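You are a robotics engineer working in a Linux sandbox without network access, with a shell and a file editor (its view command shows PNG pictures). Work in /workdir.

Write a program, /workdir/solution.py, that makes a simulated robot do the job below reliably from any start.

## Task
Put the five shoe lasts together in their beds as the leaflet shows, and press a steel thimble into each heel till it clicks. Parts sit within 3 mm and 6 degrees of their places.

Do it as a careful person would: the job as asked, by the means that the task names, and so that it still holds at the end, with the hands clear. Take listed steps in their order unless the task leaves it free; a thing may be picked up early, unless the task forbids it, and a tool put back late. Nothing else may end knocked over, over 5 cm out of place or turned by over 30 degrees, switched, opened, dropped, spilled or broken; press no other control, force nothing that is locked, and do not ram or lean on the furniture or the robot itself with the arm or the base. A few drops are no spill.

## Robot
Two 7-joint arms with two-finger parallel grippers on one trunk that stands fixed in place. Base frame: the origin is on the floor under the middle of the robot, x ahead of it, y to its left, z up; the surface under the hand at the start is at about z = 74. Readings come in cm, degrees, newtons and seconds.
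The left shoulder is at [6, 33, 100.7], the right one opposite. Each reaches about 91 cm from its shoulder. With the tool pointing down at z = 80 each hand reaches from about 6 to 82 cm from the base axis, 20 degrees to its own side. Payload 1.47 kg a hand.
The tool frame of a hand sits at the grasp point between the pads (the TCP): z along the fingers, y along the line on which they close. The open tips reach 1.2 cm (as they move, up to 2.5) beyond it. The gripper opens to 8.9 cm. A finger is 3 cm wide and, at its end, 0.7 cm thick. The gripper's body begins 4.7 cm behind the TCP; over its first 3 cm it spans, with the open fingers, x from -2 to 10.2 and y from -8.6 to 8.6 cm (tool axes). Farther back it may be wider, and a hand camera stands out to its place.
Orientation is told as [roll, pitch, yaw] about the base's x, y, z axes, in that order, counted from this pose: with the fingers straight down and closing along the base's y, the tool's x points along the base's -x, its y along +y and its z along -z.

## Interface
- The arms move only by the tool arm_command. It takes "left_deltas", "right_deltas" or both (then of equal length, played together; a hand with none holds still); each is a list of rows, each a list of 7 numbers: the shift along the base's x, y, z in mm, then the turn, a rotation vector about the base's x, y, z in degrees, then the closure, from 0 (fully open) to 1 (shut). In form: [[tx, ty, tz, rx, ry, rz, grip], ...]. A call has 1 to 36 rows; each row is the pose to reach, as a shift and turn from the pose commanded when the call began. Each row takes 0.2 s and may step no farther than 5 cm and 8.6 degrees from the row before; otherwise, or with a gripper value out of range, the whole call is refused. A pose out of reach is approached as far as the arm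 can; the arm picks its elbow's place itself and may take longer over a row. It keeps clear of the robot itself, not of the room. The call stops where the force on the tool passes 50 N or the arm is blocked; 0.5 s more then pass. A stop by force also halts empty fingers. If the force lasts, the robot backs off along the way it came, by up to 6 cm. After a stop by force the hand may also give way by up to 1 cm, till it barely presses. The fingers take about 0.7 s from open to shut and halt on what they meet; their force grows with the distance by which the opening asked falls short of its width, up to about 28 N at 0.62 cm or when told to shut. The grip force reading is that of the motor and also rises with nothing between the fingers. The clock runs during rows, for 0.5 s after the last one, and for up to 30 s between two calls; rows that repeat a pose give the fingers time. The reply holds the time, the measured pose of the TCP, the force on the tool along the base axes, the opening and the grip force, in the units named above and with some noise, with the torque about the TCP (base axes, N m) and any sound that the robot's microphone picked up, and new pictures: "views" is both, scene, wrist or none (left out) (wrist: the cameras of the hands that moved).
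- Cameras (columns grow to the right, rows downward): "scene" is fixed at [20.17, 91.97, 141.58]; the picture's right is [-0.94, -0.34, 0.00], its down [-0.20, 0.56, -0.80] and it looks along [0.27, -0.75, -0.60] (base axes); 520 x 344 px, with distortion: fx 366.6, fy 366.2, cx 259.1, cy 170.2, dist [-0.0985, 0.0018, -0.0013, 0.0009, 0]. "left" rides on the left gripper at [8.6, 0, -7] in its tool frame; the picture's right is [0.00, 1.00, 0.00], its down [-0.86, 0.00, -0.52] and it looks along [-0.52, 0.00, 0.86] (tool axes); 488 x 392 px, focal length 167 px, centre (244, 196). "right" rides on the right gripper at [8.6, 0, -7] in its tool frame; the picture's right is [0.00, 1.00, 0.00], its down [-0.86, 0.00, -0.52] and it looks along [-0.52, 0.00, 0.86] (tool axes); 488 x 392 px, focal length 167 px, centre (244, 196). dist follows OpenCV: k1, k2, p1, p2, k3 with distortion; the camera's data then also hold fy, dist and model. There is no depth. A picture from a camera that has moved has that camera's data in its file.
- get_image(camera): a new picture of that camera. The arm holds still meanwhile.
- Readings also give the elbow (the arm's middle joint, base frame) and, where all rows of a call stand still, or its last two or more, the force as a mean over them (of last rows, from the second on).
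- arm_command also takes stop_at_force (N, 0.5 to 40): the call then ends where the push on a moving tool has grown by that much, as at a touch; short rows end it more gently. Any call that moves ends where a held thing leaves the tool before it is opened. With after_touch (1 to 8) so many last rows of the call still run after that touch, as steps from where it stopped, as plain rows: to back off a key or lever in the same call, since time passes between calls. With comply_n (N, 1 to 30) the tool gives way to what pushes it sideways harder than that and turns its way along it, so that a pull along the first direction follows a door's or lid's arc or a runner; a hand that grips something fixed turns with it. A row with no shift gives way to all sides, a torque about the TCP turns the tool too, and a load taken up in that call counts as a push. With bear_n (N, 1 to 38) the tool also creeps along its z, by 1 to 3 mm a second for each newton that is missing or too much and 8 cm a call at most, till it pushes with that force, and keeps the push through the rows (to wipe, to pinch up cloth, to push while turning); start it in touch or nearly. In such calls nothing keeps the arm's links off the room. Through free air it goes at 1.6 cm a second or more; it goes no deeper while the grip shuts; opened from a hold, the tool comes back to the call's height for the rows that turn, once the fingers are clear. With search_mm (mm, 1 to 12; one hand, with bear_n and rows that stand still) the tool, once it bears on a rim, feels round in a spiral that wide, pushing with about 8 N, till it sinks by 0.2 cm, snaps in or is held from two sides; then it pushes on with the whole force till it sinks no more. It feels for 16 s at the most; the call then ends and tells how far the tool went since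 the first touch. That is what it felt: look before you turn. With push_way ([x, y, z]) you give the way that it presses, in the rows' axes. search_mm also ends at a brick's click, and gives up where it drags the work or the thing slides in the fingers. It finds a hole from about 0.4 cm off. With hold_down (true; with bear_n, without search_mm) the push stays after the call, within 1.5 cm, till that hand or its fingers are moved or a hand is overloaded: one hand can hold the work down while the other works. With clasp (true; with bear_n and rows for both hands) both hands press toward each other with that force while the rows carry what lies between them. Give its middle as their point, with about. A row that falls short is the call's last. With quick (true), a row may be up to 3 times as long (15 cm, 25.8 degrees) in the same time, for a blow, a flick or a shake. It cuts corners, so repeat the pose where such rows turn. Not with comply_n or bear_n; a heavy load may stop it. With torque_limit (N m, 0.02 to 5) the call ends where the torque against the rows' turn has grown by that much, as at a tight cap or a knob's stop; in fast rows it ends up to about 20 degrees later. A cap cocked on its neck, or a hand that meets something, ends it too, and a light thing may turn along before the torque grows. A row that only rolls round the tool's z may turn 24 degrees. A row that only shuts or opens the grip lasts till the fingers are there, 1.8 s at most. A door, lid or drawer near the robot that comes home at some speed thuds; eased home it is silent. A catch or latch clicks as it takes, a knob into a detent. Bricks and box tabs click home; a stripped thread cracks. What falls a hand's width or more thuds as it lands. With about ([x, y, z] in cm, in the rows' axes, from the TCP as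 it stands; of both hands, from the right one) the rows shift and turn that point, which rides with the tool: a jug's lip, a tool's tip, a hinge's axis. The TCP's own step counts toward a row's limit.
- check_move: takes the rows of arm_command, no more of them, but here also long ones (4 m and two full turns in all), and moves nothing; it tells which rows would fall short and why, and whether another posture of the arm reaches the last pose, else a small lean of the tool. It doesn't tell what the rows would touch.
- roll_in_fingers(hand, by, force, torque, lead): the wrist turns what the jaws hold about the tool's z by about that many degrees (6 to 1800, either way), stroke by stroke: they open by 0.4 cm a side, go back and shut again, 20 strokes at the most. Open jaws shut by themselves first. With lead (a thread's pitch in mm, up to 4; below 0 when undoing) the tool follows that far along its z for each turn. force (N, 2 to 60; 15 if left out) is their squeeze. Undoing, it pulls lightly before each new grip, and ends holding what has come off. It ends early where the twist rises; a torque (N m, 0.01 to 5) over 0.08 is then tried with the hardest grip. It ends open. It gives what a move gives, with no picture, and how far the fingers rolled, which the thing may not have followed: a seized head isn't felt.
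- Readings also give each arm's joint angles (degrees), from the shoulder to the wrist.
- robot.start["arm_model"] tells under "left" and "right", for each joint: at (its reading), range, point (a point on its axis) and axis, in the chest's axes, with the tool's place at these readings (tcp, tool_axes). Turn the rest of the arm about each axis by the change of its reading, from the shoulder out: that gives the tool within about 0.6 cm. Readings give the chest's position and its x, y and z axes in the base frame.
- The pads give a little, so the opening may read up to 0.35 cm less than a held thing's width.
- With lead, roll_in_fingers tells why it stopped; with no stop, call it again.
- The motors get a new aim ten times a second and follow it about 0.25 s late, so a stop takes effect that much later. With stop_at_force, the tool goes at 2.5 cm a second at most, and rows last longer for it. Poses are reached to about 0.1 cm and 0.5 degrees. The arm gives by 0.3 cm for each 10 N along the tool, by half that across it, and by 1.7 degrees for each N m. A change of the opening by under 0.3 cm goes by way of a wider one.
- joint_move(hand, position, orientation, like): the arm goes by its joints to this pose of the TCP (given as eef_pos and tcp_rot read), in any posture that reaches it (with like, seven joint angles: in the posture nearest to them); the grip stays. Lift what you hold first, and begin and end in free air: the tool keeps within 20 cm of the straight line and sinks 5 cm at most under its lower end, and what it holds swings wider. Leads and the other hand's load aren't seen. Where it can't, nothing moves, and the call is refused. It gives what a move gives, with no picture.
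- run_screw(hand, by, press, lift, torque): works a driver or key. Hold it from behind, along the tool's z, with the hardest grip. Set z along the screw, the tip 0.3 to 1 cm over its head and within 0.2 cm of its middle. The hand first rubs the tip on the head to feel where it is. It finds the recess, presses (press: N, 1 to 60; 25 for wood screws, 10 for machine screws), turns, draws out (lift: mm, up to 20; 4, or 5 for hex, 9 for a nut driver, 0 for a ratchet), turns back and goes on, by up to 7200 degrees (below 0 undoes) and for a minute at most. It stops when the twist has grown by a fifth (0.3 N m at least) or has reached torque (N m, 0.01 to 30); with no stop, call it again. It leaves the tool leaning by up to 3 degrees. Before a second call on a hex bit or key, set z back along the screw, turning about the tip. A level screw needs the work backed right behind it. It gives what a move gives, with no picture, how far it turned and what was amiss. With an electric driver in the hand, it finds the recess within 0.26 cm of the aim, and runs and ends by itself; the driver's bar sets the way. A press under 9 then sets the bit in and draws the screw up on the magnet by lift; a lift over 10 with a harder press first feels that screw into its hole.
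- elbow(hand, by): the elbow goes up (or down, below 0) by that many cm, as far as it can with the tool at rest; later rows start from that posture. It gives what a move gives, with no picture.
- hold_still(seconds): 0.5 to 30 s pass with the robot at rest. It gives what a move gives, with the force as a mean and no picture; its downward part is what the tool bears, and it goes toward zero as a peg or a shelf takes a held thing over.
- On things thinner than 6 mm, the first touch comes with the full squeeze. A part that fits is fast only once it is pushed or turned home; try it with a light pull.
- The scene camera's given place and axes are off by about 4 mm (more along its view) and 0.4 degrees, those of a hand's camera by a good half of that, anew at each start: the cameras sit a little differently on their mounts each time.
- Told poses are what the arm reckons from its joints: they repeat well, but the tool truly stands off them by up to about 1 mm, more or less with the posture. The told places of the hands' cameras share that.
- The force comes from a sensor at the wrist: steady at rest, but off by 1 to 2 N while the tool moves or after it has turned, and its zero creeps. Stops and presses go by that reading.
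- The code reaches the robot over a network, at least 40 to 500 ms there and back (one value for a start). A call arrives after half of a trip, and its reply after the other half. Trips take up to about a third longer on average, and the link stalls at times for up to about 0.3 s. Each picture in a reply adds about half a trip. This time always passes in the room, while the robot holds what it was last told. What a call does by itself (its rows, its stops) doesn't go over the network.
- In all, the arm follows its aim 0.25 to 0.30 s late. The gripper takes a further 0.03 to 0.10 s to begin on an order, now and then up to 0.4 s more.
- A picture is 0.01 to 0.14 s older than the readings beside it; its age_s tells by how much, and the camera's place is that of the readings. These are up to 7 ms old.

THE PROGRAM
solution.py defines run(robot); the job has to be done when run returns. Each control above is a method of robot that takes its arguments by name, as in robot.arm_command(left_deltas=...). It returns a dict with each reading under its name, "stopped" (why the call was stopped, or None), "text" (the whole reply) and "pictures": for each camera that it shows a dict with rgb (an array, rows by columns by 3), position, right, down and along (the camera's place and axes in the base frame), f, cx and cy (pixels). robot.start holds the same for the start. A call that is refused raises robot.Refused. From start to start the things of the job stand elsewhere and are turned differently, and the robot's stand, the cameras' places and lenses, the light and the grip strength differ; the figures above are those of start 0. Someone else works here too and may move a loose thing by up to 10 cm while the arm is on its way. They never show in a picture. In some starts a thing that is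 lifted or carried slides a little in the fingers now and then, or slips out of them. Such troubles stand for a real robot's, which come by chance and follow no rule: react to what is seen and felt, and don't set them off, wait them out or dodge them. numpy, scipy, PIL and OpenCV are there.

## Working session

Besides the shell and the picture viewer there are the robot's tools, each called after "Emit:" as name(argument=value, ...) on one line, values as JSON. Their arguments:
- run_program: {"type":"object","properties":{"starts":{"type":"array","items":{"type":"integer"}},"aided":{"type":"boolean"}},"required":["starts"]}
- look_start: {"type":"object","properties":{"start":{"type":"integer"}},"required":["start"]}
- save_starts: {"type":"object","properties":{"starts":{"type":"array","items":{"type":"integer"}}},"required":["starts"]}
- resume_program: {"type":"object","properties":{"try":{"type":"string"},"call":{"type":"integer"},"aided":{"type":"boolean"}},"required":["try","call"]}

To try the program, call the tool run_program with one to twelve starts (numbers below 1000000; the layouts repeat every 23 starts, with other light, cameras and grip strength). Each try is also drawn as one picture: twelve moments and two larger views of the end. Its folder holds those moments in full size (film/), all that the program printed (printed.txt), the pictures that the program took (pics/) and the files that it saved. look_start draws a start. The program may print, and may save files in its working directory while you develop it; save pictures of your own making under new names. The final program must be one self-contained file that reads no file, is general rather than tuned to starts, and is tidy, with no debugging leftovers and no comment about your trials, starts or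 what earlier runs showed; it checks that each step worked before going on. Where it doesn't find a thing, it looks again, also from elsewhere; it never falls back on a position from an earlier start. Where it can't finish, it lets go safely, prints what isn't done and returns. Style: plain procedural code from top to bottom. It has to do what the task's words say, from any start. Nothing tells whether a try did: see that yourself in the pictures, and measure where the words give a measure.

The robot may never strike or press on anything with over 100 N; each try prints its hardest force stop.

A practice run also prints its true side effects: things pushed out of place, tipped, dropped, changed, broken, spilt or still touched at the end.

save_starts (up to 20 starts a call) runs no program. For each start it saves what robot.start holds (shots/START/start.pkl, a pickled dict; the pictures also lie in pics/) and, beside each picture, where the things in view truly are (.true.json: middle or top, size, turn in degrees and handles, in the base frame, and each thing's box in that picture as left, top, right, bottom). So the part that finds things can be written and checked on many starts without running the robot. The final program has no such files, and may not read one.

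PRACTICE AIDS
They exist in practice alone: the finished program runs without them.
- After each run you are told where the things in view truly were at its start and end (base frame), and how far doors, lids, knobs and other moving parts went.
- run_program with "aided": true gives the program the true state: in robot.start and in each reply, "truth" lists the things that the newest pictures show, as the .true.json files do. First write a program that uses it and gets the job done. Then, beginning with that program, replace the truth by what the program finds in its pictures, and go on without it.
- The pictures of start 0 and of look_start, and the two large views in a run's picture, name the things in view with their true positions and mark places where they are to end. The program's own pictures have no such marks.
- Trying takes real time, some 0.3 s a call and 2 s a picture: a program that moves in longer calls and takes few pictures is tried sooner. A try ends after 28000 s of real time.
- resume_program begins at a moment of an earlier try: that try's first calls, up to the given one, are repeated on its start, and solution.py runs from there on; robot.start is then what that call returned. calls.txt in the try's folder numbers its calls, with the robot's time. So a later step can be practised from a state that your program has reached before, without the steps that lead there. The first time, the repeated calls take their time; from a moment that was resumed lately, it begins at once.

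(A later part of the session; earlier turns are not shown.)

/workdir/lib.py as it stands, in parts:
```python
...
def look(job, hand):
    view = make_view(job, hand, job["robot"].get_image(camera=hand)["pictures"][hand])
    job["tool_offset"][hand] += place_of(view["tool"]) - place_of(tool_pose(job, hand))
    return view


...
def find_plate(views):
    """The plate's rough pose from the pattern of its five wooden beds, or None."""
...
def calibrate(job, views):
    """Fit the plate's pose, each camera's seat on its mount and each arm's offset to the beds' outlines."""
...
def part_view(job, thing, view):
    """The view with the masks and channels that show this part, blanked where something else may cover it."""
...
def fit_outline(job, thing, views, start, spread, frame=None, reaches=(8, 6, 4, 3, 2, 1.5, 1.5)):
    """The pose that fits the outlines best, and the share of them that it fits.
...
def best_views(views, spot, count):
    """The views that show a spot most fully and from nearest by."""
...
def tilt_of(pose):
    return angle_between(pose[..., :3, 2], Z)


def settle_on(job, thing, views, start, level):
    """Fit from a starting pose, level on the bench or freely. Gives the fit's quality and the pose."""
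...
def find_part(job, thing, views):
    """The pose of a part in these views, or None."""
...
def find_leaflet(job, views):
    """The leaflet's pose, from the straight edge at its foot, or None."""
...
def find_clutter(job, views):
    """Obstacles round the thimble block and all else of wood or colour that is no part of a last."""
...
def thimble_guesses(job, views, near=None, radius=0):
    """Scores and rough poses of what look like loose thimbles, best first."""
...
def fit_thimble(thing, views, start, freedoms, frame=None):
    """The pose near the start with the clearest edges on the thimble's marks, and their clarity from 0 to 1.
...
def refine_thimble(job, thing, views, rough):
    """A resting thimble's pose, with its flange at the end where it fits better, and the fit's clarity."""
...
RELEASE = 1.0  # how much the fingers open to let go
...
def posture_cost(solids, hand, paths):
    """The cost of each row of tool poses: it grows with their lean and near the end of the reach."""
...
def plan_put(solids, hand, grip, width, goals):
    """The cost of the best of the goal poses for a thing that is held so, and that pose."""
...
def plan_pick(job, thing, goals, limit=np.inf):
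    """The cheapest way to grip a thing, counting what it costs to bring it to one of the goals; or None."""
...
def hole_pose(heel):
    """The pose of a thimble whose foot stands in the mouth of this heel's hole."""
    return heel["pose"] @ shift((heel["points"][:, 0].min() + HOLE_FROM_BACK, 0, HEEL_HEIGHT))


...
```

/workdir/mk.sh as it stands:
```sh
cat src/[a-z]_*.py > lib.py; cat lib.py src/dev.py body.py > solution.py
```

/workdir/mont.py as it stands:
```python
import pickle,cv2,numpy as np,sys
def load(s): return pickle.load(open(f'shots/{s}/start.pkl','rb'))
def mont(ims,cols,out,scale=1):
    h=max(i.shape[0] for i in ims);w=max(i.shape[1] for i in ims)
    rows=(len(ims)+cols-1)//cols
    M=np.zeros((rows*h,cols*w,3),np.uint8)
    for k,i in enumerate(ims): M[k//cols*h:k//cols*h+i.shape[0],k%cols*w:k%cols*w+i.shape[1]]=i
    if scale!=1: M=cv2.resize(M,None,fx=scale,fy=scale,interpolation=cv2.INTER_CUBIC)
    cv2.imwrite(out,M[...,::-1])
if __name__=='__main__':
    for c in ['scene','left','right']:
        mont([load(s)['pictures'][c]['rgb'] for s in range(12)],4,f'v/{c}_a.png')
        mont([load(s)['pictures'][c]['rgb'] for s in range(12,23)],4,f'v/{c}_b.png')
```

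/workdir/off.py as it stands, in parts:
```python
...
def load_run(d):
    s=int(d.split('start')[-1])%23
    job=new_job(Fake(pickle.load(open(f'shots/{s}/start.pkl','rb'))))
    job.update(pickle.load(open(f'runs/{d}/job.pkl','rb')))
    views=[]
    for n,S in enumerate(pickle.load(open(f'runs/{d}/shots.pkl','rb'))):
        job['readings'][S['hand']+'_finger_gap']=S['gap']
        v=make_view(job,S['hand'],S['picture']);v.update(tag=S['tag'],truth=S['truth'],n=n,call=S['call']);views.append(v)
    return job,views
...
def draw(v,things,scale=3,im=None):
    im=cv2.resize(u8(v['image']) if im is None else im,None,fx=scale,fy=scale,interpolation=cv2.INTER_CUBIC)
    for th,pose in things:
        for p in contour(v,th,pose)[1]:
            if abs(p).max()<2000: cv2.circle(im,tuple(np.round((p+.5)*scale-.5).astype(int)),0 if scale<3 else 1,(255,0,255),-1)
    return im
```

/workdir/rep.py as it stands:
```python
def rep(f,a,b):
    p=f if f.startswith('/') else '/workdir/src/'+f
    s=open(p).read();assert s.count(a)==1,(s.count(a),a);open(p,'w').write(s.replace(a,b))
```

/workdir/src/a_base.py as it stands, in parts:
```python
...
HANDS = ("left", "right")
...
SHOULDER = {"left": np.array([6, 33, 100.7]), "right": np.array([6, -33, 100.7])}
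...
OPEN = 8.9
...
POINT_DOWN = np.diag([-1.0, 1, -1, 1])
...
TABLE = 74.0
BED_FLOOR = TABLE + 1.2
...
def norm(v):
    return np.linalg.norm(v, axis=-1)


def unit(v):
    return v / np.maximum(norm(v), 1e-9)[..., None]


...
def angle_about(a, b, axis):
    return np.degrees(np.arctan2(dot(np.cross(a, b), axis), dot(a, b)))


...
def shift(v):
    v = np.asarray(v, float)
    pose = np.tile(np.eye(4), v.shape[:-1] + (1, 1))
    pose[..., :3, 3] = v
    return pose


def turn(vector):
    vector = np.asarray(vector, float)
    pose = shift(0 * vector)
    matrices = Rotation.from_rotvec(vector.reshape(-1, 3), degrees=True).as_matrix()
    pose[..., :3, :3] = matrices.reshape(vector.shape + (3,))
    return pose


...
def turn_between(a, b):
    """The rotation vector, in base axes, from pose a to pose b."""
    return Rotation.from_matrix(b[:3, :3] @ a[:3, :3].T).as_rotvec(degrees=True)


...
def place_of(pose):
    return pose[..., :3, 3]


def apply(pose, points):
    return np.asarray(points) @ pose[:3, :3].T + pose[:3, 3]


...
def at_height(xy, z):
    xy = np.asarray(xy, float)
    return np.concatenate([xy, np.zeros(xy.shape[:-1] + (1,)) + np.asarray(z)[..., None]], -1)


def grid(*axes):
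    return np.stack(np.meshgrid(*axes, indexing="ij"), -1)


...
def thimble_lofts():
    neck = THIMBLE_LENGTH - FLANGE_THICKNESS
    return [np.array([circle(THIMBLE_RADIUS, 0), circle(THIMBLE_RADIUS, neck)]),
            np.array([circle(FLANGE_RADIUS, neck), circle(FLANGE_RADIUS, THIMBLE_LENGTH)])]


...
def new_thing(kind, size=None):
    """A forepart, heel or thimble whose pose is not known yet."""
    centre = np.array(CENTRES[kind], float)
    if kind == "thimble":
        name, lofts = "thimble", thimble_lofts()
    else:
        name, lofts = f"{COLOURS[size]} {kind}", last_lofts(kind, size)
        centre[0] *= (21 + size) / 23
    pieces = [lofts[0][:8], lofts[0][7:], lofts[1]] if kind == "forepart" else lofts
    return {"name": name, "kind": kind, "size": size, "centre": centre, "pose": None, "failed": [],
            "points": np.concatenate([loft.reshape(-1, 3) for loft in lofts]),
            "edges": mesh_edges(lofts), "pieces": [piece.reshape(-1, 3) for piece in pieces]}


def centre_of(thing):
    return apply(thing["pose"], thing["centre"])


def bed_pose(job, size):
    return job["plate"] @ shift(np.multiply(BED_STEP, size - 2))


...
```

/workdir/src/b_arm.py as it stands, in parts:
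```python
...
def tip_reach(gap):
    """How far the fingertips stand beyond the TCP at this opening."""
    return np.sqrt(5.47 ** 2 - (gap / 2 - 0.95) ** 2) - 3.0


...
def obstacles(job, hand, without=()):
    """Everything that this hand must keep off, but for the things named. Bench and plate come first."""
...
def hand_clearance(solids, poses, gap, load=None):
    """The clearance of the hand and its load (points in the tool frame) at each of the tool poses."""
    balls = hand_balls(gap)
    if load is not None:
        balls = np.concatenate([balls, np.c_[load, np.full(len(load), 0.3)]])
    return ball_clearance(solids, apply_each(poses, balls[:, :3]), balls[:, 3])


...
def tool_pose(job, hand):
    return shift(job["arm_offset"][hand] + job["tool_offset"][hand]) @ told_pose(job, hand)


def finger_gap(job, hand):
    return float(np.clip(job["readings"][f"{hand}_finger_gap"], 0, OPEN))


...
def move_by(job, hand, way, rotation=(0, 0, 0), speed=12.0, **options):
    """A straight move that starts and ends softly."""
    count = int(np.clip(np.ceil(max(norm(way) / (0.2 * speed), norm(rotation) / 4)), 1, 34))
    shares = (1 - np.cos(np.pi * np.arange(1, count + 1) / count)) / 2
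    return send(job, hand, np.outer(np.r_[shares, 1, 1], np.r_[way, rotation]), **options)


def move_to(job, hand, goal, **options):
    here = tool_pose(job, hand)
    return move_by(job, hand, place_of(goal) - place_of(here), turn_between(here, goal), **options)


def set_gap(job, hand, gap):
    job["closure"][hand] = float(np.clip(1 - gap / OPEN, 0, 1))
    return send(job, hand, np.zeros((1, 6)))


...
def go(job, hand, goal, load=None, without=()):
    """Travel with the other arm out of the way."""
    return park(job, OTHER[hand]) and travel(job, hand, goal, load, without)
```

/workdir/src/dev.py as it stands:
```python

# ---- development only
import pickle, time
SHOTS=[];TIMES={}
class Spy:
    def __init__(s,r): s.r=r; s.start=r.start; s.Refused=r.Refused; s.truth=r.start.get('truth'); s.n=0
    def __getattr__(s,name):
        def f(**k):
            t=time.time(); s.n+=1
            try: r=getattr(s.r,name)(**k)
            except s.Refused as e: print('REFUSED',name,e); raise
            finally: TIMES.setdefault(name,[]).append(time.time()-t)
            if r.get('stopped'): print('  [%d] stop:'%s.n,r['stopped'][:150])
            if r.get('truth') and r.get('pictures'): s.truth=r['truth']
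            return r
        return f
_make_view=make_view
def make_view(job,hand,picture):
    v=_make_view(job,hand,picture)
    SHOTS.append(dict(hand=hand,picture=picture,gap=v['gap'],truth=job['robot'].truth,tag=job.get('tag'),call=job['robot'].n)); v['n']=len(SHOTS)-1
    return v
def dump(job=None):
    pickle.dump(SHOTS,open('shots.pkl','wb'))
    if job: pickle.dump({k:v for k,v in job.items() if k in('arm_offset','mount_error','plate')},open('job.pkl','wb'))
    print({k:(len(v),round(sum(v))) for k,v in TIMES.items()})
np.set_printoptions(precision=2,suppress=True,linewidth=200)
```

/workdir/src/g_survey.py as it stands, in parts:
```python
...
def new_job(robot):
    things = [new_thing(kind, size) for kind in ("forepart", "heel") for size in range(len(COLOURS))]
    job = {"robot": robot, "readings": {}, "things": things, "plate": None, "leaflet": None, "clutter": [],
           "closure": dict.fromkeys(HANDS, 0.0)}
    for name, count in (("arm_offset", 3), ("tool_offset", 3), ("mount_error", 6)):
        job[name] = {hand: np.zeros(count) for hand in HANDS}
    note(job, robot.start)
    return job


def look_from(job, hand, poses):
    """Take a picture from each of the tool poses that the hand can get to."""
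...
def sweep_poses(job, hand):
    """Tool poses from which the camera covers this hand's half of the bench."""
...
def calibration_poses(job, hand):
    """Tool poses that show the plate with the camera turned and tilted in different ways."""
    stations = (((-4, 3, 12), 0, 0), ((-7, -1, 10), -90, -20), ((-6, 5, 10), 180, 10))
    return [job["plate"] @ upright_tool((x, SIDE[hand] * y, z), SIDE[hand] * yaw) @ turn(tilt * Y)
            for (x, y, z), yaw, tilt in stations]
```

```bash
cd /workdir && cat >> src/g_survey.py <<'E'
def survey(job):
    """Find the plate, calibrate on it and find everything on the bench. Tells whether the plate was found."""
    views = [make_view(job, hand, job["robot"].start["pictures"][hand]) for hand in HANDS]
    job["plate"] = find_plate(views)
    if job["plate"] is None:
        return False
    job["leaflet"] = job["plate"] @ shift((15, 0, TABLE - BED_FLOOR))
    views = []
    for hand in HANDS[::-1]:
        views += look_from(job, hand, sweep_poses(job, hand)) + look_from(job, hand, calibration_poses(job, hand))
    if not calibrate(job, views):
        return False
    leaflet = find_leaflet(job, views)
    if leaflet is not None:
        job["leaflet"] = leaflet
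    for thing in job["things"]:
        if thing["kind"] != "thimble":
            thing["pose"] = find_part(job, thing, views)
    job["clutter"] = find_clutter(job, views)
    find_thimbles(job, views)
    return True


def thimbles(job):
    return [thing for thing in job["things"] if thing["kind"] == "thimble"]


def find_thimbles(job, views, near=None, radius=0):
    """Give the thimbles that are not accounted for the poses of those that the views show."""
    for score, rough in thimble_guesses(job, views, near, radius):
        lost = [thing for thing in thimbles(job) if thing["pose"] is None]
        if not lost:
            return
        spot = apply(rough, lost[0]["centre"])
        if score > 0.45 and all(thing["pose"] is None or norm(centre_of(thing) - spot) > 2 for thing in thimbles(job)):
            pose, clarity = refine_thimble(job, lost[0], best_views(views, spot, 4), rough)
            if score * clarity > 0.26:
                lost[0]["pose"] = pose


def look_round(job, spot):
    """Three pictures of a spot from different sides."""
    yaw, lean = grid(range(0, 360, 30), (0, 15, 30)).reshape(-1, 2).T[..., None]
    options = []
    for hand, height in itertools.product(HANDS, (12, 17)):
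        outward = unit((spot - SHOULDER[hand]) * (1, 1, 0))
        poses = shift(spot) @ turn(lean * np.cross(outward, Z)) @ turn(yaw * Z) @ POINT_DOWN
        rows = poses[:, None] @ shift([(-5, -7, -height), (-1, 0, 1 - height), (-5, 7, -height)])
        solids = obstacles(job, hand)
        costs = posture_cost(solids, hand, rows) + height + norm(place_of(tool_pose(job, hand)) - spot) / 10
        costs[hand_clearance(solids, rows, OPEN).min(1) < 1.5] = np.inf
        options.append((costs.min(), hand, rows[costs.argmin()]))
    _, hand, poses = min(options, key=lambda option: option[0])
    return look_from(job, hand, poses)


def check_place(job, thing, view):
    """Bring a thing's pose up to date from one picture. Tells whether it lies where it was known to lie."""
    if thing["kind"] == "thimble":
        freedoms = np.diag([0.6, 0.6, 0, 0, 0, 12])[[0, 1] if abs(thing["pose"][2, 2]) > 0.9 else [0, 1, 5]]
        pose, quality = fit_thimble(thing, [view], thing["pose"], freedoms)
        there = quality > 0.33
    else:
        quality, pose = settle_on(job, thing, [part_view(job, thing, view)], thing["pose"], True)
        there = quality > 0.55
    say("check", thing["name"], quality, place_of(pose) - place_of(thing["pose"]))
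    if there:
        thing["pose"] = pose
    return there


def find_again(job, thing, spot):
    """Look for a thing round the spot where it was last known. Tells whether it was found."""
    thing["pose"], thing["failed"] = None, []
    views = look_round(job, at_height(spot[:2], TABLE + 2))
    if thing["kind"] == "thimble":
        find_thimbles(job, views, spot, 16)
    else:
        thing["pose"] = find_part(job, thing, views)
    return thing["pose"] is not None


E
cat > src/h_work.py <<'E'
# ---------------------------------------------------------------- picking up and putting down

def pick_up(job, thing, goals):
    """Grip and lift a thing. Gives the hold (hand, and the thing's pose in the tool frame), or None."""
    plan = plan_pick(job, thing, goals)
    if plan is None:
        return None
    hand, planned = plan["hand"], thing["pose"]
    say("plan", thing["name"], {k: v for k, v in plan.items() if k != "pose"}, plan["pose"][:3, 2], plan["pose"][:3, 0])
    grasp = np.linalg.inv(planned) @ plan["pose"]
    set_gap(job, hand, plan["opening"])
    if not go(job, hand, plan["pose"] @ shift(-7 * Z)):
        thing["failed"].append(grasp)
        return None
    if not check_place(job, thing, look(job, hand)):
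        find_again(job, thing, centre_of(thing))
        return None
    report(job, thing, "hover")
    if norm(centre_of(thing) - apply(planned, thing["centre"])) > 0.4:
        return None
    reply = move_to(job, hand, thing["pose"] @ grasp, stop_at_force=6)
    if reply["stopped"]:
        thing["failed"].append(grasp)
        move_to(job, hand, plan["pose"] @ shift(-7 * Z))
        return None
    set_gap(job, hand, 0)
    say("gap", finger_gap(job, hand), job["readings"][f"{hand}_finger_force"], job["readings"][f"{hand}_contact_force"])
    if abs(finger_gap(job, hand) - plan["width"]) > 0.9:
        set_gap(job, hand, plan["opening"])
        move_to(job, hand, plan["pose"] @ shift(-7 * Z))
        find_again(job, thing, centre_of(thing))
        return None
    hold = {"hand": hand, "thing": thing, "grip": np.linalg.inv(tool_pose(job, hand)) @ thing["pose"]}
    move_by(job, hand, 3 * Z, speed=6)
    return hold


def see_hold(job, hold):
    """Measure how the thing sits in the fingers. Gives the picture, or None if it is not there."""
    hand, thing = hold["hand"], hold["thing"]
    view = look(job, hand)
    start, frame = view["tool"] @ hold["grip"], view["tool"] @ shift(1.5 * Z)
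    if thing["kind"] == "thimble":
        pose, quality = fit_thimble(thing, [view], start, np.diag([0.6, 0, 0.6, 0, 14, 0])[::2], frame)
    else:
        pose, quality = fit_outline(job, thing, [part_view(job, thing, view)], start, (0.3, 0.02, 0.3, 1, 5, 2), frame)
    grip = np.linalg.inv(view["tool"]) @ pose
    say("hold", quality, apply(grip, thing["centre"]) - apply(hold["grip"], thing["centre"]), turn_between(hold["grip"], grip), finger_gap(job, hand))
    hold["grip"], thing["pose"] = grip, pose
    report(job, thing, "held")
    return view if finger_gap(job, hand) > 0.6 else None


def carry(job, hold, pose):
    thing = hold["thing"]
    load = apply(hold["grip"], thing["points"][::3])
    return go(job, hold["hand"], pose @ np.linalg.inv(hold["grip"]), load, [thing])


def move_held(job, hold, pose, **options):
    reply = move_to(job, hold["hand"], pose @ np.linalg.inv(hold["grip"]), **options)
    hold["thing"]["pose"] = tool_pose(job, hold["hand"]) @ hold["grip"]
    say("moved", place_of(hold["thing"]["pose"]) - place_of(pose), reply[hold["hand"] + "_contact_force"])
    return reply


def let_go(job, hold, rise):
    hand = hold["hand"]
    set_gap(job, hand, finger_gap(job, hand) + RELEASE)
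    move_by(job, hand, rise * Z, speed=8)


def assemble(job, thing, goals, above, force):
    for _ in range(3):
        hold = pick_up(job, thing, goals) if thing["pose"] is not None else None
        if hold:
            break
    if not hold or not see_hold(job, hold):
        return False
    hand = hold["hand"]
    cost, goal = plan_put(obstacles(job, hand, [thing]), hand, hold["grip"], finger_gap(job, hand), goals)
    if goal is None:
        move_by(job, hand, -3 * Z, stop_at_force=5)
        let_go(job, hold, 7)
        return False
    carry(job, hold, shift((above + 0.7) * Z) @ goal)
    view = see_hold(job, hold)
    if view is None:
        return False
    move_held(job, hold, shift(above * Z) @ goal)
    see_hold(job, hold)
    move_held(job, hold, shift(-0.2 * Z) @ goal, stop_at_force=force)
    see_hold(job, hold)
    let_go(job, hold, 6 if thing["kind"] != "thimble" else 2.5)
    view = look(job, hand)
    if thing["kind"] != "thimble":
        check_place(job, thing, view)
    report(job, thing, "put")
    return hand


E
python - <<'E'
from rep import rep
rep('g_survey.py','for kind in ("forepart", "heel") for','for kind in ("forepart", "heel", "thimble") for')
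rep('a_base.py','name, lofts = "thimble", thimble_lofts()','name, size, lofts = "thimble", None, thimble_lofts()')
rep('dev.py',"            if r.get('truth')","            for key in r:\n                if 'sound' in key and r[key]: print('  [%d]'%s.n,key,r[key])\n            if r.get('truth')")
E
cat >> src/dev.py <<'E'
def say(*a): print(*[round(float(x),2) if isinstance(x,float) else {k:(round(float(v),2) if isinstance(v,float) else str(v)) for k,v in x.items()} if isinstance(x,dict) else x for x in a])
def report(job,th,tag):
    pts=th['points'];c=apply(th['pose'],(pts.min(0)+pts.max(0))/2)
    T=[t for t in job['robot'].truth or [] if t['name'].replace(' last','').replace('steel ','')==th['name']]
    SHOTS[-1].update(tag=tag,name=th['name'],pose=th['pose'])
    if T:
        t=min(T,key=lambda t:norm(c-t['centre']))
        print('   [%d] shot %d'%(job['robot'].n,len(SHOTS)-1),tag,th['name'],'est-true',c-t['centre'],'yaw %.1f/%.0f'%(angle_about(X,th['pose'][:3,0]*(1,1,0),Z),(t['yaw']+270)%360-180),'tilt %.1f/%s'%(tilt_of(th['pose']),t['tilt']),t['centre'])
    else: print('   [%d] shot %d'%(job['robot'].n,len(SHOTS)-1),tag,th['name'],c,'tilt %.1f'%tilt_of(th['pose']))
E
cat > body.py <<'E'
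def run(robot):
    job=new_job(Spy(robot));job['tag']='sweep'
    try:
        print(survey(job));job['tag']='work'
        T=job['things']
        for k in (2,1):
            assemble(job,T[k],bed_pose(job,k)[None],1.0,6)
        for k in (2,1):
            g=shift(at_height(place_of(T[k]['pose'])[:2],BED_FLOOR))@turn(angle_about(X,T[k]['pose'][:3,0],Z)*Z)
            assemble(job,T[5+k],g[None],6.0,10)
        for k in (2,1):
            th=T[10+k];hole=hole_pose(T[5+k])
            hand=assemble(job,th,hole@shift(-1.0*Z)@turn(np.outer(range(0,360,15),Z)),1.5,6)
            if hand:
                set_gap(job,hand,0)
                for f in (5,15,25,38):
                    r=move_by(job,hand,-(4 if f==5 else 2)*Z,stop_at_force=f,speed=2)
                    print(f,place_of(tool_pose(job,hand))-place_of(hole)-tip_reach(0)*Z,r[hand+'_contact_force'])
                    if 'click' in r['text']: print(r['text'],list(r))
                move_by(job,hand,5*Z);look(job,hand);th['pose']=hole@shift(-2.6*Z);report(job,th,'pressed')
    finally: dump(job)
E
sh mk.sh; python -c "import solution"
```

```text
(no output)
```

Emit:
run_program(starts=[4,9], aided=true)

```text
start 4: the program ran to its end; ended at 243 s after 173 calls; force stops 0; side effects: none; picture: runs/008_start4/film.png
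truly, at the start (base frame, cm): yellow last forepart middle [60.7, 42.4, 76.7], turned 163.0 degrees; yellow last heel middle [56.8, -23.4, 76.8], turned -100.0 degrees; green last forepart middle [37.6, 32.4, 76.7], turned 168.0 degrees; green last heel middle [70.8, -29.2, 76.8], turned 101.0 degrees; orange last forepart middle [48.4, 41.6, 76.7], turned -131.0 degrees; orange last heel middle [55.2, -36.0, 76.8], turned -34.0 degrees; blue last forepart middle [65.2, 28.2, 76.7], turned -82.0 degrees; blue last heel middle [73.4, 7.2, 76.8], turned 85.0 degrees; red last forepart middle [50.3, 30.2, 76.7], turned -79.0 degrees; red last heel middle [39.4, -22.4, 76.8], turned -49.0 degrees; steel thimble middle [37.4, -8.0, 75.4], turned -79.0 degrees; steel thimble middle [49.6, -19.6, 75.4], turned -71.0 degrees; steel thimble middle [48.4, -27.8, 75.4], turned 38.0 degrees; steel thimble middle [56.4, -28.7, 75.4], turned 158.0 degrees; steel thimble middle [68.2, -19.0, 75.4], turned 160.0 degrees; thimble block middle [42.5, 3.0, 74.8], turned -90.0 degrees
truly, at the end (base frame, cm): yellow last forepart middle [60.7, 42.4, 76.7], turned 163.0 degrees; yellow last heel middle [56.8, -23.4, 76.8], turned -100.0 degrees; green last forepart middle [61.4, 10.4, 77.9], turned -90.0 degrees; green last heel middle [50.2, 7.0, 77.6], turned 53.0 degrees; orange last forepart middle [61.9, 3.0, 77.9], turned -90.0 degrees; orange last heel middle [54.4, 3.1, 78.0], turned -89.0 degrees; blue last forepart middle [65.2, 28.2, 76.7], turned -82.0 degrees; blue last heel middle [73.4, 7.2, 76.8], turned 85.0 degrees; red last forepart middle [54.6, 31.9, 76.7], turned -78.0 degrees; red last heel middle [39.4, -22.4, 76.8], turned -49.0 degrees; steel thimble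 middle [55.2, 2.7, 81.5], turned 79.0 degrees; steel thimble middle [49.6, -19.6, 75.4], turned -71.0 degrees; steel thimble middle [51.6, 11.4, 76.2], turned 56.0 degrees; steel thimble middle [56.4, -28.7, 75.4], turned 158.0 degrees; thimble block middle [42.5, 3.0, 74.8], turned -90.0 degrees; leaflet middle [89.5, 7.1, 87.3], turned -93.0 degrees
.3]
hold 0.77 [ 0.21 -0.   -0.47] [-0.   -8.56  0.  ] 1.56
   [139] shot 52 held thimble est-true [1.06 0.15 0.55] yaw -177.7/-167 tilt 5.3/14 [53.4, 2.8, 82.2]
   [142] shot 53 put thimble est-true [-0.44  0.05  1.35] yaw -177.7/169 tilt 5.3/83 [54.9, 2.9, 81.4]
  [144] stop: stopped in row 8 (left hand): the force on the tool changed by as much as was asked; the commanded pose now lies on the row's line, as far along as th
5 [-0.3  -0.11  1.46] [0.0, 0.0, 1.1]
  [145] stop: stopped in row 4 (left hand): the force on the tool changed by as much as was asked; the commanded pose now lies on the row's line, as far along as th
15 [-0.31 -0.1   1.44] [-0.4, 0.5, 2.1]
  [146] stop: stopped in row 5 (left hand): the force on the tool changed by as much as was asked; the commanded pose now lies on the row's line, as far along as th
25 [-0.25 -0.16  1.43] [-0.1, 0.2, 3.2]
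38 [-0.04 -0.39  1.34] [-9.5, 4.7, 32.4]
   [149] shot 54 pressed thimble est-true [-1.08  0.23 -1.79] yaw 2.1/169 tilt 1.7/85 [55.2, 2.7, 81.5]
plan thimble {'cost': 5.48, 'hand': 'left', 'opening': 4.8, 'width': 1.6, 'square': 'True', 'direct': 'True'} [ 0.09 -0.33 -0.94] [ 0.24 -0.91  0.34]
check thimble 0.6 [-0.01 -0.03  0.  ]
   [152] shot 55 hover thimble est-true [-0.02  0.    0.  ] yaw 0.0/128 tilt 0.0/0 [48.4, -27.8, 75.4]
gap 1.56 23.5 [-0.1, -0.1, -0.1]
hold 0.69 [ 0.01 -0.   -0.03] [ 0.   -1.21 -0.  ] 1.56
   [156] shot 56 held thimble est-true [ 0.06  0.02 -0.06] yaw 0.0/128 tilt 1.3/0 [48.3, -27.7, 78.4]
hold 0.62 [-0.21  0.    0.27] [-0.    1.72  0.  ] 1.56
   [159] shot 57 held thimble est-true [-0.31  0.07 -0.21] yaw 72.8/-162 tilt 21.4/20 [55.5, 10.6, 88.6]
moved [-0.05  0.01 -0.06] [-0.4, 0.3, -0.5]
hold 0.61 [ 0.01 -0.   -0.  ] [0.   0.51 0.  ] 1.56
   [161] shot 58 held thimble est-true [-0.31  0.07 -0.19] yaw 73.3/-161 tilt 22.2/21 [55.7, 10.6, 88.2]
moved [0.03 0.04 0.02] [0.1, -0.2, -0.2]
hold 0.55 [ 0.31  0.   -0.25] [ 0.  2. -0.] 1.56
   [163] shot 59 held thimble est-true [-0.02  0.08 -0.05] yaw 72.7/-162 tilt 21.0/22 [55.8, 10.6, 86.5]
   [166] shot 60 put thimble est-true [0.58 7.98 4.95] yaw 72.7/169 tilt 21.0/85 [55.2, 2.7, 81.5]
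5 [ 1.12 -0.06 -0.42] [-0.1, 0.4, 0.1]
15 [ 1.12 -0.08 -2.42] [0.0, -0.1, 0.4]
25 [ 1.07 -0.05 -4.42] [-0.5, 0.4, -0.5]
38 [ 0.92 -0.19 -5.65] [-10.6, 2.3, 16.5]
   [173] shot 61 pressed thimble est-true [-0.4   7.99  3.48] yaw -3.1/169 tilt 22.8/85 [55.2, 2.7, 81.5]
{'joint_move': (31, 58), 'arm_command': (82, 115), 'get_image': (60, 44)}

start 9: the program ran to its end; ended at 302 s after 181 calls; force stops 0; side effects: none; picture: runs/008_start9/film.png
truly, at the start (base frame, cm): yellow last forepart middle [73.4, 49.5, 76.7], turned -14.0 degrees; yellow last heel middle [73.8, -25.2, 76.8], turned -97.0 degrees; green last forepart middle [49.3, 30.8, 76.7], turned 136.0 degrees; green last heel middle [41.8, -15.6, 76.8], turned 26.0 degrees; orange last forepart middle [47.2, 48.1, 76.7], turned 47.0 degrees; orange last heel middle [64.0, -21.3, 76.8], turned 88.0 degrees; blue last forepart middle [74.8, 3.2, 76.7], turned -171.0 degrees; blue last heel middle [73.0, -33.8, 76.8], turned 27.0 degrees; red last forepart middle [64.3, 33.9, 76.7], turned -44.0 degrees; red last heel middle [50.8, -23.0, 76.8], turned -119.0 degrees; steel thimble middle [41.1, 22.7, 75.4], turned -118.0 degrees; steel thimble middle [35.8, -2.6, 75.4], turned -160.0 degrees; steel thimble middle [69.4, 25.3, 75.4], turned 11.0 degrees; steel thimble middle [41.9, -22.2, 75.4], turned -109.0 degrees; steel thimble middle [47.1, 15.1, 75.4], turned -116.0 degrees; thimble block middle [42.5, 3.0, 74.8], turned -90.0 degrees
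truly, at the end (base frame, cm): yellow last forepart middle [73.4, 49.5, 76.7], turned -14.0 degrees; yellow last heel middle [73.8, -25.2, 76.8], turned -97.0 degrees; green last forepart middle [61.4, 10.4, 77.9], turned -89.0 degrees; green last heel middle [38.8, -16.7, 76.8], turned 27.0 degrees; orange last forepart middle [61.9, 3.0, 77.9], turned -90.0 degrees; orange last heel middle [48.6, 9.3, 77.5], turned -146.0 degrees; blue last forepart middle [74.8, 3.2, 76.7], turned -171.0 degrees; blue last heel middle [73.0, -33.8, 76.8], turned 27.0 degrees; red last forepart middle [64.3, 33.9, 76.7], turned -44.0 degrees; red last heel middle [50.8, -23.0, 76.8], turned -119.0 degrees; steel thimble middle [41.1, 22.7, 75.4], turned -118.0 degrees; steel thimble middle [43.5, -21.5, 74.7], turned 40.0 degrees; steel thimble middle [52.5, 3.4, 76.6], turned 128.0 degrees; steel thimble middle [41.9, -22.2, 75.4], turned -109.0 degrees; steel thimble middle [47.1, 15.1, 75.4], turned -116.0 degrees; thimble block middle [42.5, 3.0, 74.8], turned -90.0 degrees
 11.5/17 [53.3, 3.3, 86.2]
   [135] shot 49 put thimble est-true [ 0.71 -0.18  9.64] yaw 132.7/-142 tilt 11.5/0 [52.5, 3.4, 76.6]
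5 [-0.26  0.17 -0.63] [0.1, 0.0, 0.3]
15 [-0.28  0.16 -2.65] [0.2, 0.1, -0.1]
25 [-0.28  0.14 -4.66] [0.0, -0.1, 0.0]
38 [-0.31  0.18 -6.67] [0.2, -0.2, -0.2]
   [142] shot 50 pressed thimble est-true [ 0.9  -0.22  8.04] yaw -1.9/-142 tilt 13.1/0 [52.5, 3.4, 76.6]
plan thimble {'cost': 3.39, 'hand': 'right', 'opening': 4.8, 'width': 1.6, 'square': 'True', 'direct': 'True'} [ 0.  0. -1.] [0. 1. 0.]
check thimble 0.59 [-0.01 -0.01  0.  ]
   [146] shot 51 hover thimble est-true [-0.02  0.01  0.  ] yaw 0.0/-70 tilt 0.0/0 [35.8, -2.6, 75.4]
gap 0.0 20.5 [0.0, -0.3, 0.1]
plan thimble {'cost': 3.39, 'hand': 'right', 'opening': 4.8, 'width': 1.6, 'square': 'True', 'direct': 'True'} [ 0.  0. -1.] [-1.  0.  0.]
check thimble 0.68 [ 0.   -0.04  0.  ]
   [160] shot 55 hover thimble est-true [-0.02 -0.08  0.  ] yaw 0.0/-79 tilt 0.0/0 [37.8, 2.1, 75.4]
gap 1.55 25.3 [0.1, 0.4, -0.1]
hold 0.78 [ 0.1  -0.   -0.12] [ 0.   -2.65  0.  ] 1.55
   [164] shot 56 held thimble est-true [-0.05 -0.09  0.05] yaw -0.0/-79 tilt 2.7/1 [37.8, 2.1, 78.4]
hold 0.78 [-0.25 -0.    0.28] [ 0.    2.28 -0.  ] 1.55
   [167] shot 57 held thimble est-true [-0.03  0.11 -0.15] yaw 113.5/35 tilt 6.5/7 [41.9, -15.8, 85.2]
moved [ 0.05 -0.02  0.04] [-0.2, 4.4, -1.5]
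hold 0.78 [ 0.01 -0.    0.  ] [-0.    0.28  0.  ] 1.55
   [169] shot 58 held thimble est-true [-0.04  0.09 -0.16] yaw 113.6/35 tilt 3.9/5 [42.1, -16.0, 84.8]
moved [-0.05  0.05 -0.08] [0.3, -0.2, 0.0]
hold 0.79 [ 0.25  0.   -0.22] [-0.    0.79  0.  ] 1.55
   [171] shot 59 held thimble est-true [ 0.06 -0.04  0.1 ] yaw 113.6/35 tilt 4.7/5 [42.0, -16.0, 83.0]
   [174] shot 60 put thimble est-true [ 0.06 -0.94  2.9 ] yaw 113.6/81 tilt 4.7/82 [42.0, -15.1, 80.2]
5 [-0.14  0.09 -0.85] [0.0, 0.0, -0.1]
  [177] stop: stopped in row 6 (right hand): the force on the tool changed by as much as was asked; the commanded pose now lies on the row's line, as far along as t
15 [ 0.25  0.22 -1.63] [0.3, -0.6, 1.6]
  [178] stop: stopped in row 5 (right hand): the force on the tool changed by as much as was asked; the commanded pose now lies on the row's line, as far along as t
25 [ 0.84  0.52 -1.62] [0.4, -0.4, 2.5]
38 [ 0.83  0.47 -3.72] [-0.2, 0.2, -0.1]
   [181] shot 61 pressed thimble est-true [0.17 6.22 6.12] yaw 113.6/-19 tilt 4.1/0 [41.9, -22.2, 75.4]
{'joint_move': (32, 68), 'arm_command': (89, 128), 'get_image': (60, 55)}
```

```bash
cd /workdir && cut -c1-210 runs/008_start4/printed.txt | head -75; echo ======; cut -c1-210 runs/008_start9/printed.txt | head -85
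```

```text
True
plan orange forepart {'cost': 0.0, 'hand': 'left', 'opening': 8.5, 'width': 5.3, 'square': 'True', 'direct': 'True'} [ 0.  0. -1.] [ 0.76 -0.65  0.  ]
check orange forepart 0.96 [ 0.01  0.03 -0.  ]
   [57] shot 24 hover orange forepart est-true [ 0.04  0.11 -0.05] yaw -40.4/-41 tilt 0.0/0 [48.4, 41.6, 76.7]
gap 5.41 24.1 [0.1, 0.4, 0.0]
hold 1.0 [-0.04 -0.08  0.04] [-0.16  0.04 -0.3 ] 5.41
   [61] shot 25 held orange forepart est-true [ 0.03  0.06 -0.16] yaw -40.1/-40 tilt 0.2/0 [48.4, 41.7, 79.8]
hold 1.0 [-0.03 -0.01 -0.01] [0.6  0.48 0.15] 5.41
   [65] shot 26 held orange forepart est-true [-0.05  0.04 -0.13] yaw 0.0/0 tilt 0.6/0 [61.8, 3.0, 79.7]
moved [-0.04  0.06  0.02] [0.1, 0.1, -1.1]
hold 1.0 [-0. -0. -0.] [ 0.57 -0.17  0.24] 5.41
   [67] shot 27 held orange forepart est-true [ 0.02  0.01 -0.13] yaw -0.2/0 tilt 0.8/0 [61.7, 3.0, 79.1]
moved [-0.02  0.02  0.15] [-1.6, 0.3, 2.5]
hold 0.96 [ 0.09 -0.03 -0.07] [-1.06  1.74 -1.49] 5.41
   [69] shot 28 held orange forepart est-true [ 0.02  0.07 -0.03] yaw 1.9/1 tilt 2.1/0 [61.7, 3.1, 78.0]
check orange forepart 0.76 [ 0.13 -0.03  0.01]
   [72] shot 29 put orange forepart est-true [0.16 0.12 0.08] yaw 1.4/1 tilt 2.1/0 [61.7, 3.0, 77.9]
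plan green forepart {'cost': 4.63, 'hand': 'left', 'opening': 8.36, 'width': 5.16, 'square': 'True', 'direct': 'True'} [-0.  0. -1.] [-0.2  -0.98  0.  ]
check green forepart 0.96 [-0.02  0.02  0.  ]
   [75] shot 30 hover green forepart est-true [-0.04  0.04 -0.04] yaw -101.7/-102 tilt 0.0/0 [37.6, 32.4, 76.7]
gap 5.25 23.5 [-0.1, -0.1, 0.0]
hold 0.99 [-0.07 -0.02  0.09] [ 0.24 -0.66 -0.12] 5.25
   [79] shot 31 held green forepart est-true [ 0.02  0.08 -0.16] yaw -101.6/-101 tilt 0.7/0 [37.6, 32.4, 79.7]
hold 0.91 [-0.12 -0.01  0.08] [ 0.46 -2.08  0.1 ] 5.25
   [82] shot 32 held green forepart est-true [-0.03  0.05 -0.21] yaw -0.1/0 tilt 2.1/1 [61.2, 10.4, 79.7]
moved [ 0.   -0.    0.04] [-0.1, 0.1, -0.8]
hold 0.84 [-0.01 -0.   -0.03] [0.48 0.92 0.24] 5.25
   [84] shot 33 held green forepart est-true [-0.07  0.04 -0.2 ] yaw 0.1/1 tilt 1.0/3 [61.3, 10.4, 79.2]
moved [ 0.04 -0.03  0.11] [1.0, 0.1, 1.9]
hold 0.7 [ 0.11  0.   -0.08] [-0.1   0.05  0.33] 5.25
   [86] shot 34 held green forepart est-true [-0.01  0.   -0.1 ] yaw -0.3/1 tilt 0.3/2 [61.4, 10.4, 78.0]
check green forepart 0.77 [ 0.2  -0.04  0.  ]
   [89] shot 35 put green forepart est-true [0.19 0.06 0.  ] yaw 1.2/1 tilt 0.3/0 [61.4, 10.4, 77.9]
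plan orange heel {'cost': 1.18, 'hand': 'right', 'opening': 7.35, 'width': 4.15, 'square': 'True', 'direct': 'True'} [-0.  0. -1.] [0.56 0.83 0.  ]
check orange heel 0.92 [ 0.03  0.03 -0.  ]
   [93] shot 36 hover orange heel est-true [0.06 0.13 0.01] yaw 55.6/56 tilt 0.0/0 [55.2, -36.0, 76.8]
gap 4.39 23.8 [0.4, 0.3, 0.0]
hold 0.94 [ 0.03 -0.01 -0.05] [ 0.4   0.27 -0.31] 4.39
   [97] shot 37 held orange heel est-true [0.06 0.09 0.01] yaw 55.9/56 tilt 0.5/0 [55.2, -35.9, 79.9]
hold 1.0 [ 0.08 -0.01 -0.08] [-0.01 -2.31  0.22] 4.39
   [100] shot 38 held orange heel est-true [0.25 0.01 0.15] yaw 1.3/1 tilt 2.3/0 [54.5, 3.0, 84.6]
moved [-0.07 -0.04  0.04] [0.5, 0.6, -1.5]
hold 0.95 [-0.01  0.    0.01] [ 0.02  0.27 -0.  ] 4.39
   [102] shot 39 held orange heel est-true [0.22 0.   0.13] yaw 1.3/1 tilt 0.1/2 [54.4, 3.0, 83.9]
moved [0.07 0.03 0.29] [-1.8, -1.3, 4.4]
hold 0.25 [ 0.07 -0.01 -0.02] [-0.05 -2.05  0.9 ] 4.39
   [104] shot 40 held orange heel est-true [0.25 0.05 0.08] yaw 0.6/1 tilt 1.7/0 [54.5, 3.0, 78.0]
check orange heel 0.83 [-0.02  0.11  0.  ]
   [107] shot 41 put orange heel est-true [0.23 0.08 0.09] yaw 2.1/1 tilt 1.7/0 [54.5, 3.0, 78.0]
plan green heel {'cost': 5.11, 'hand': 'right', 'opening': 7.24, 'width': 4.04, 'square': 'True', 'direct': 'True'} [-0.  0. -1.] [0.98 0.2  0.  ]
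check green heel 0.68 [0.05 0.01 0.  ]
   [110] shot 42 hover green heel est-true [0.09 0.   0.02] yaw -168.8/-169 tilt 0.0/0 [70.8, -29.2, 76.8]
gap 4.24 23.2 [0.0, -0.2, 0.4]
hold 0.89 [ 0.07 -0.06  0.02] [-1.25 -1.27 -2.18] 4.24
   [114] shot 43 held green heel est-true [ 0.13  0.02 -0.03] yaw -166.6/-170 tilt 1.9/0 [70.8, -29.1, 79.8]
hold 0.79 [ 0.    0.02 -0.01] [0.53 0.08 0.75] 4.24
   [117] shot 44 held green heel est-true [-0.04  0.06 -0.04] yaw 0.3/-2 tilt 0.7/2 [54.7, 10.4, 84.7]
moved [-0.06 -0.07 -0.04] [-1.4, -4.7, 1.7]
hold 0.83 [0.01 0.01 0.01] [ 0.2  -0.64  0.25] 4.24
   [119] shot 45 held green heel est-true [-0.08  0.1  -0.05] yaw 1.1/-1 tilt 0.7/1 [54.7, 10.3, 84.1]
  [120] stop: stopped in row 2 (right hand): the force on the tool changed by as much as was asked; the commanded pose now lies on the row's line, as far along as t
moved [-0.06  0.37  5.  ] [-0.6, -0.2, 0.4]
hold 0.52 [-0.03  0.04 -0.48] [-0.24 23.74  4.1 ] 4.16
   [121] shot 46 held green heel est-true [ 0.66 -0.08  1.01] yaw -3.1/-5 tilt 22.8/23 [54.0, 10.9, 82.3]
check green heel -0.8 [-0.26  1.55 -0.  ]
   [124] shot 47 put green heel est-true [4.46 3.82 5.71] yaw -3.1/143 tilt 22.8/101 [50.2, 7.0, 77.6]
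plan thimble {'cost': 3.4, 'hand': 'left', 'opening': 4.8, 'width': 1.6, 'square': 'True', 'direct': 'True'} [ 0.  0. -1.] [-1.  0.  0.]
check thimble 0.56 [0.06 0.   0.  ]
   [128] shot 48 hover thimble est-true [ 0.03 -0.    0.  ] yaw 0.0/11 tilt 0.0/0 [37.4, -8.0, 75.4]
gap 1.56 24.1 [-0.1, -0.3, 0.0]
hold 0.6 [-0.17  0.    0.25] [-0.   -0.65  0.  ] 1.56
   [132] shot 49 held thimble est-true [ 0.33 -0.08 -0.27] yaw -0.0/11 tilt 0.7/1 [37.3, -7.9, 78.4]
hold 0.74 [ 0.93 -0.   -0.75] [0.   8.84 0.  ] 1.56
   [135] shot 50 held thimble est-true [0.7  0.09 0.44] yaw -178.0/-167 tilt 6.9/2 [54.4, 2.9, 83.8]
moved [ 0.01  0.03 -0.03] [-0.3, 0.3, -0.2]
======
True
plan orange forepart {'cost': 0.0, 'hand': 'left', 'opening': 8.5, 'width': 5.3, 'square': 'True', 'direct': 'True'} [ 0.  0. -1.] [-0.73  0.69  0.  ]
check orange forepart 0.97 [ 0.01  0.02 -0.01]
   [57] shot 24 hover orange forepart est-true [ 0.03 -0.07 -0.01] yaw 136.7/137 tilt 0.0/0 [47.2, 48.1, 76.7]
gap 5.35 25.3 [-0.3, -0.3, 0.1]
hold 0.99 [ 0.   -0.05  0.09] [-0.15 -1.08 -0.19] 5.35
   [61] shot 25 held orange forepart est-true [ 0.   -0.03 -0.13] yaw 136.9/137 tilt 1.1/0 [47.2, 48.0, 79.7]
hold 0.79 [-0.03 -0.02 -0.03] [0.31 1.74 0.02] 5.35
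   [65] shot 26 held orange forepart est-true [-0.05 -0.   -0.05] yaw 0.2/0 tilt 1.8/1 [61.7, 3.0, 79.7]
moved [-0.06  0.04  0.04] [0.3, 0.0, 0.4]
hold 0.95 [-0.   -0.01 -0.06] [-0.15 -1.11 -0.04] 5.35
   [67] shot 27 held orange forepart est-true [-0.03 -0.02  0.01] yaw 0.2/0 tilt 1.2/1 [61.7, 3.1, 79.0]
moved [ 0.11 -0.05  0.2 ] [-0.9, 0.5, 3.7]
hold 0.75 [ 0.14 -0.02 -0.02] [ 0.08  1.95 -1.15] 5.35
   [69] shot 28 held orange forepart est-true [0.1  0.02 0.06] yaw 1.3/0 tilt 2.0/0 [61.8, 3.0, 77.9]
check orange forepart 0.88 [0.03 0.07 0.01]
   [72] shot 29 put orange forepart est-true [0.13 0.02 0.07] yaw 0.4/0 tilt 2.0/0 [61.8, 3.0, 77.9]
plan green forepart {'cost': 4.21, 'hand': 'left', 'opening': 8.36, 'width': 5.16, 'square': 'True', 'direct': 'True'} [-0.  0. -1.] [-0.7  -0.71  0.  ]
check green forepart 0.95 [-0.02  0.01 -0.  ]
   [75] shot 30 hover green forepart est-true [-0.02 -0.01 -0.02] yaw -134.5/-134 tilt 0.0/0 [49.3, 30.8, 76.7]
gap 5.25 25.0 [-0.5, 0.5, 2.4]
hold 1.0 [ 0.   -0.03  0.02] [-0.55 -2.29 -0.01] 5.25
   [79] shot 31 held green forepart est-true [-0.01 -0.02 -0.03] yaw -134.5/-134 tilt 2.5/0 [49.2, 30.8, 79.6]
hold 0.87 [-0.13 -0.01  0.07] [ 0.23 -1.53 -0.01] 5.25
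   [81] shot 32 held green forepart est-true [ 0.   -0.03 -0.22] yaw 0.0/0 tilt 1.5/3 [61.1, 10.4, 79.7]
moved [ 0.01 -0.01  0.03] [0.4, -0.1, 0.5]
hold 0.83 [-0.    0.   -0.03] [0.58 1.46 0.25] 5.25
   [83] shot 33 held green forepart est-true [-0.09  0.   -0.13] yaw 0.2/1 tilt 1.2/4 [61.3, 10.4, 79.1]
moved [ 0.09 -0.01  0.16] [-0.7, 0.4, 2.9]
hold 0.8 [ 0.24 -0.02 -0.27] [-0.05  6.76 -0.52] 5.25
   [85] shot 34 held green forepart est-true [ 0.   -0.06  0.25] yaw 0.4/0 tilt 7.1/1 [61.4, 10.5, 78.0]
check green forepart 0.7 [-0.03 -0.06  0.  ]
   [88] shot 35 put green forepart est-true [-0.02 -0.01  0.35] yaw 0.6/1 tilt 7.1/0 [61.4, 10.4, 77.9]
plan orange heel {'cost': 2.27, 'hand': 'right', 'opening': 7.35, 'width': 4.15, 'square': 'True', 'direct': 'True'} [-0.17  0.   -0.98] [ 0.98 -0.03 -0.17]
check orange heel 0.83 [ 0.05 -0.03 -0.  ]
   [92] shot 36 hover orange heel est-true [ 0.06 -0.07 -0.  ] yaw 178.4/178 tilt 0.0/0 [64.0, -21.3, 76.8]
gap 4.35 24.9 [0.2, -0.1, 0.0]
hold 1.0 [ 0.16  0.02 -0.28] [ 0.38 -1.25  1.57] 4.35
   [96] shot 37 held orange heel est-true [ 0.27 -0.    0.31] yaw 176.8/178 tilt 1.3/0 [64.0, -21.4, 79.8]
hold 0.86 [-0.02 -0.    0.07] [-1.16  0.38 -0.82] 4.35
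   [99] shot 38 held orange heel est-true [-0.18 -0.12  0.24] yaw 1.2/2 tilt 1.1/1 [54.9, 3.2, 84.3]
moved [-0.04  0.04  0.09] [-0.7, -6.0, 0.2]
hold 0.86 [ 0.03 -0.01 -0.05] [-0.13 -1.04  0.45] 4.35
   [101] shot 39 held orange heel est-true [-0.2  -0.11  0.24] yaw 0.3/1 tilt 0.9/1 [54.9, 3.2, 83.9]
  [102] stop: stopped in row 2 (right hand): the force on the tool changed by as much as was asked; the commanded pose now lies on the row's line, as far along as t
moved [0.06 0.05 5.65] [-0.3, 0.0, 0.0]
hold 0.85 [0.35 0.09 0.14] [  2.05 -12.04   2.23] 4.28
   [103] shot 40 held orange heel est-true [-0.19 -0.16  0.53] yaw -1.9/-2 tilt 13.1/16 [54.6, 3.4, 82.7]
check orange heel -0.79 [-0.3 -1.3 -0. ]
   [106] shot 41 put orange heel est-true [ 5.81 -6.06  5.73] yaw -1.9/-56 tilt 13.1/100 [48.6, 9.3, 77.5]
plan green heel {'cost': 35.0, 'hand': 'left', 'opening': 7.24, 'width': 4.04, 'square': 'True', 'direct': 'False'} [ 0.  0. -1.] [ 0.44 -0.9   0.  ]
check green heel 0.83 [ 0.02 -0.03  0.  ]
   [110] shot 42 hover green heel est-true [ 0.04  0.04 -0.  ] yaw 116.5/116 tilt 0.0/0 [41.8, -15.6, 76.8]
gap 4.28 24.6 [0.0, 0.1, 0.1]
hold 0.89 [ 0.03  0.04 -0.16] [0.87 4.05 2.92] 4.28
   [114] shot 43 held green heel est-true [ 0.01 -0.05  0.18] yaw 113.6/116 tilt 4.1/0 [41.8, -15.6, 79.7]
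plan thimble {'cost': 3.76, 'hand': 'left', 'opening': 4.8, 'width': 1.6, 'square': 'True', 'direct': 'True'} [ 0.12  0.12 -0.98] [-0.7  -0.7  -0.17]
check thimble 0.57 [0.01 0.04 0.  ]
   [121] shot 44 hover thimble est-true [0.09 0.07 0.  ] yaw 0.0/101 tilt 0.0/0 [69.4, 25.3, 75.4]
gap 1.6 25.1 [0.2, 0.3, 0.0]
hold 0.76 [-0.4  -0.    0.27] [-0.   -1.59  0.  ] 1.6
   [125] shot 45 held thimble est-true [ 0.28  0.26 -0.24] yaw 0.0/101 tilt 1.6/2 [69.5, 25.4, 78.4]
hold 0.71 [ 0.15  0.   -0.19] [-0.   -1.35 -0.  ] 1.6
   [128] shot 46 held thimble est-true [-0.2  -0.06 -0.16] yaw 132.2/-127 tilt 11.5/15 [53.4, 3.3, 88.8]
moved [-0.09 -0.03 -0.  ] [0.4, 0.0, 1.1]
hold 0.71 [-0.04 -0.    0.03] [-0.   -0.09  0.  ] 1.6
   [130] shot 47 held thimble est-true [-0.16 -0.04 -0.17] yaw 132.1/-127 tilt 12.9/16 [53.1, 3.2, 87.8]
moved [ 0.06 -0.01 -0.01] [-0.1, 0.0, -0.2]
hold 0.73 [ 0.18 -0.   -0.23] [-0.   -1.72  0.  ] 1.6
   [132] shot 48 held thimble est-true [-0.09 -0.08  0.04] yaw 132.7/-127 tilt 11.5/17 [53.3, 3.3, 86.2]
   [135] shot 49 put thimble est-true [ 0.71 -0.18  9.64] yaw 132.7/-142 tilt 11.5/0 [52.5, 3.4, 76.6]
5 [-0.26  0.17 -0.63] [0.1, 0.0, 0.3]
15 [-0.28  0.16 -2.65] [0.2, 0.1, -0.1]
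25 [-0.28  0.14 -4.66] [0.0, -0.1, 0.0]
38 [-0.31  0.18 -6.67] [0.2, -0.2, -0.2]
   [142] shot 50 pressed thimble est-true [ 0.9  -0.22  8.04] yaw -1.9/-142 tilt 13.1/0 [52.5, 3.4, 76.6]
plan thimble {'cost': 3.39, 'hand': 'right', 'opening': 4.8, 'width': 1.6, 'square': 'True', 'direct': 'True'} [ 0.  0. -1.] [0. 1. 0.]
check thimble 0.59 [-0.01 -0.01  0.  ]
   [146] shot 51 hover thimble est-true [-0.02  0.01  0.  ] yaw 0.0/-70 tilt 0.0/0 [35.8, -2.6, 75.4]
gap 0.0 20.5 [0.0, -0.3, 0.1]
plan thimble {'cost': 3.39, 'hand': 'right', 'opening': 4.8, 'width': 1.6, 'square': 'True', 'direct': 'True'} [ 0.  0. -1.] [-1.  0.  0.]
check thimble 0.68 [ 0.   -0.04  0.  ]
   [160] shot 55 hover thimble est-true [-0.02 -0.08  0.  ] yaw 0.0/-79 tilt 0.0/0 [37.8, 2.1, 75.4]
gap 1.55 25.3 [0.1, 0.4, -0.1]
hold 0.78 [ 0.1  -0.   -0.12] [ 0.   -2.65  0.  ] 1.55
```

```bash
cd /workdir && sed -i "s/call=S\['call'\])/call=S['call'],name=S.get('name'),pose=S.get('pose'))/" off.py && cat > show.py <<'E'
from off import *
import sys
ims=[];cols=int(os.environ.get('C',4));sc=int(os.environ.get('S',2))
for a in sys.argv[1:]:
    if 'start' in a: job,V=load_run(a);continue
    v=V[int(a)];th=[t for t in job['things'] if t['name']==v['name']][:1]
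    im=draw(v,[(t,v['pose']) for t in th],sc)
    if not os.environ.get('FULL'): im=im[20*sc:300*sc,124*sc:364*sc].copy()
    cv2.putText(im,'%s %s'%(a,v['tag']),(4,16),0,.55,(255,0,255),2);ims.append(im)
mont(ims,cols,'v/a.png')
E
python show.py 008_start4 29 33 37 39 40 45 51 52 008_start9 37 39 58 59
```

```text
(no output)
```

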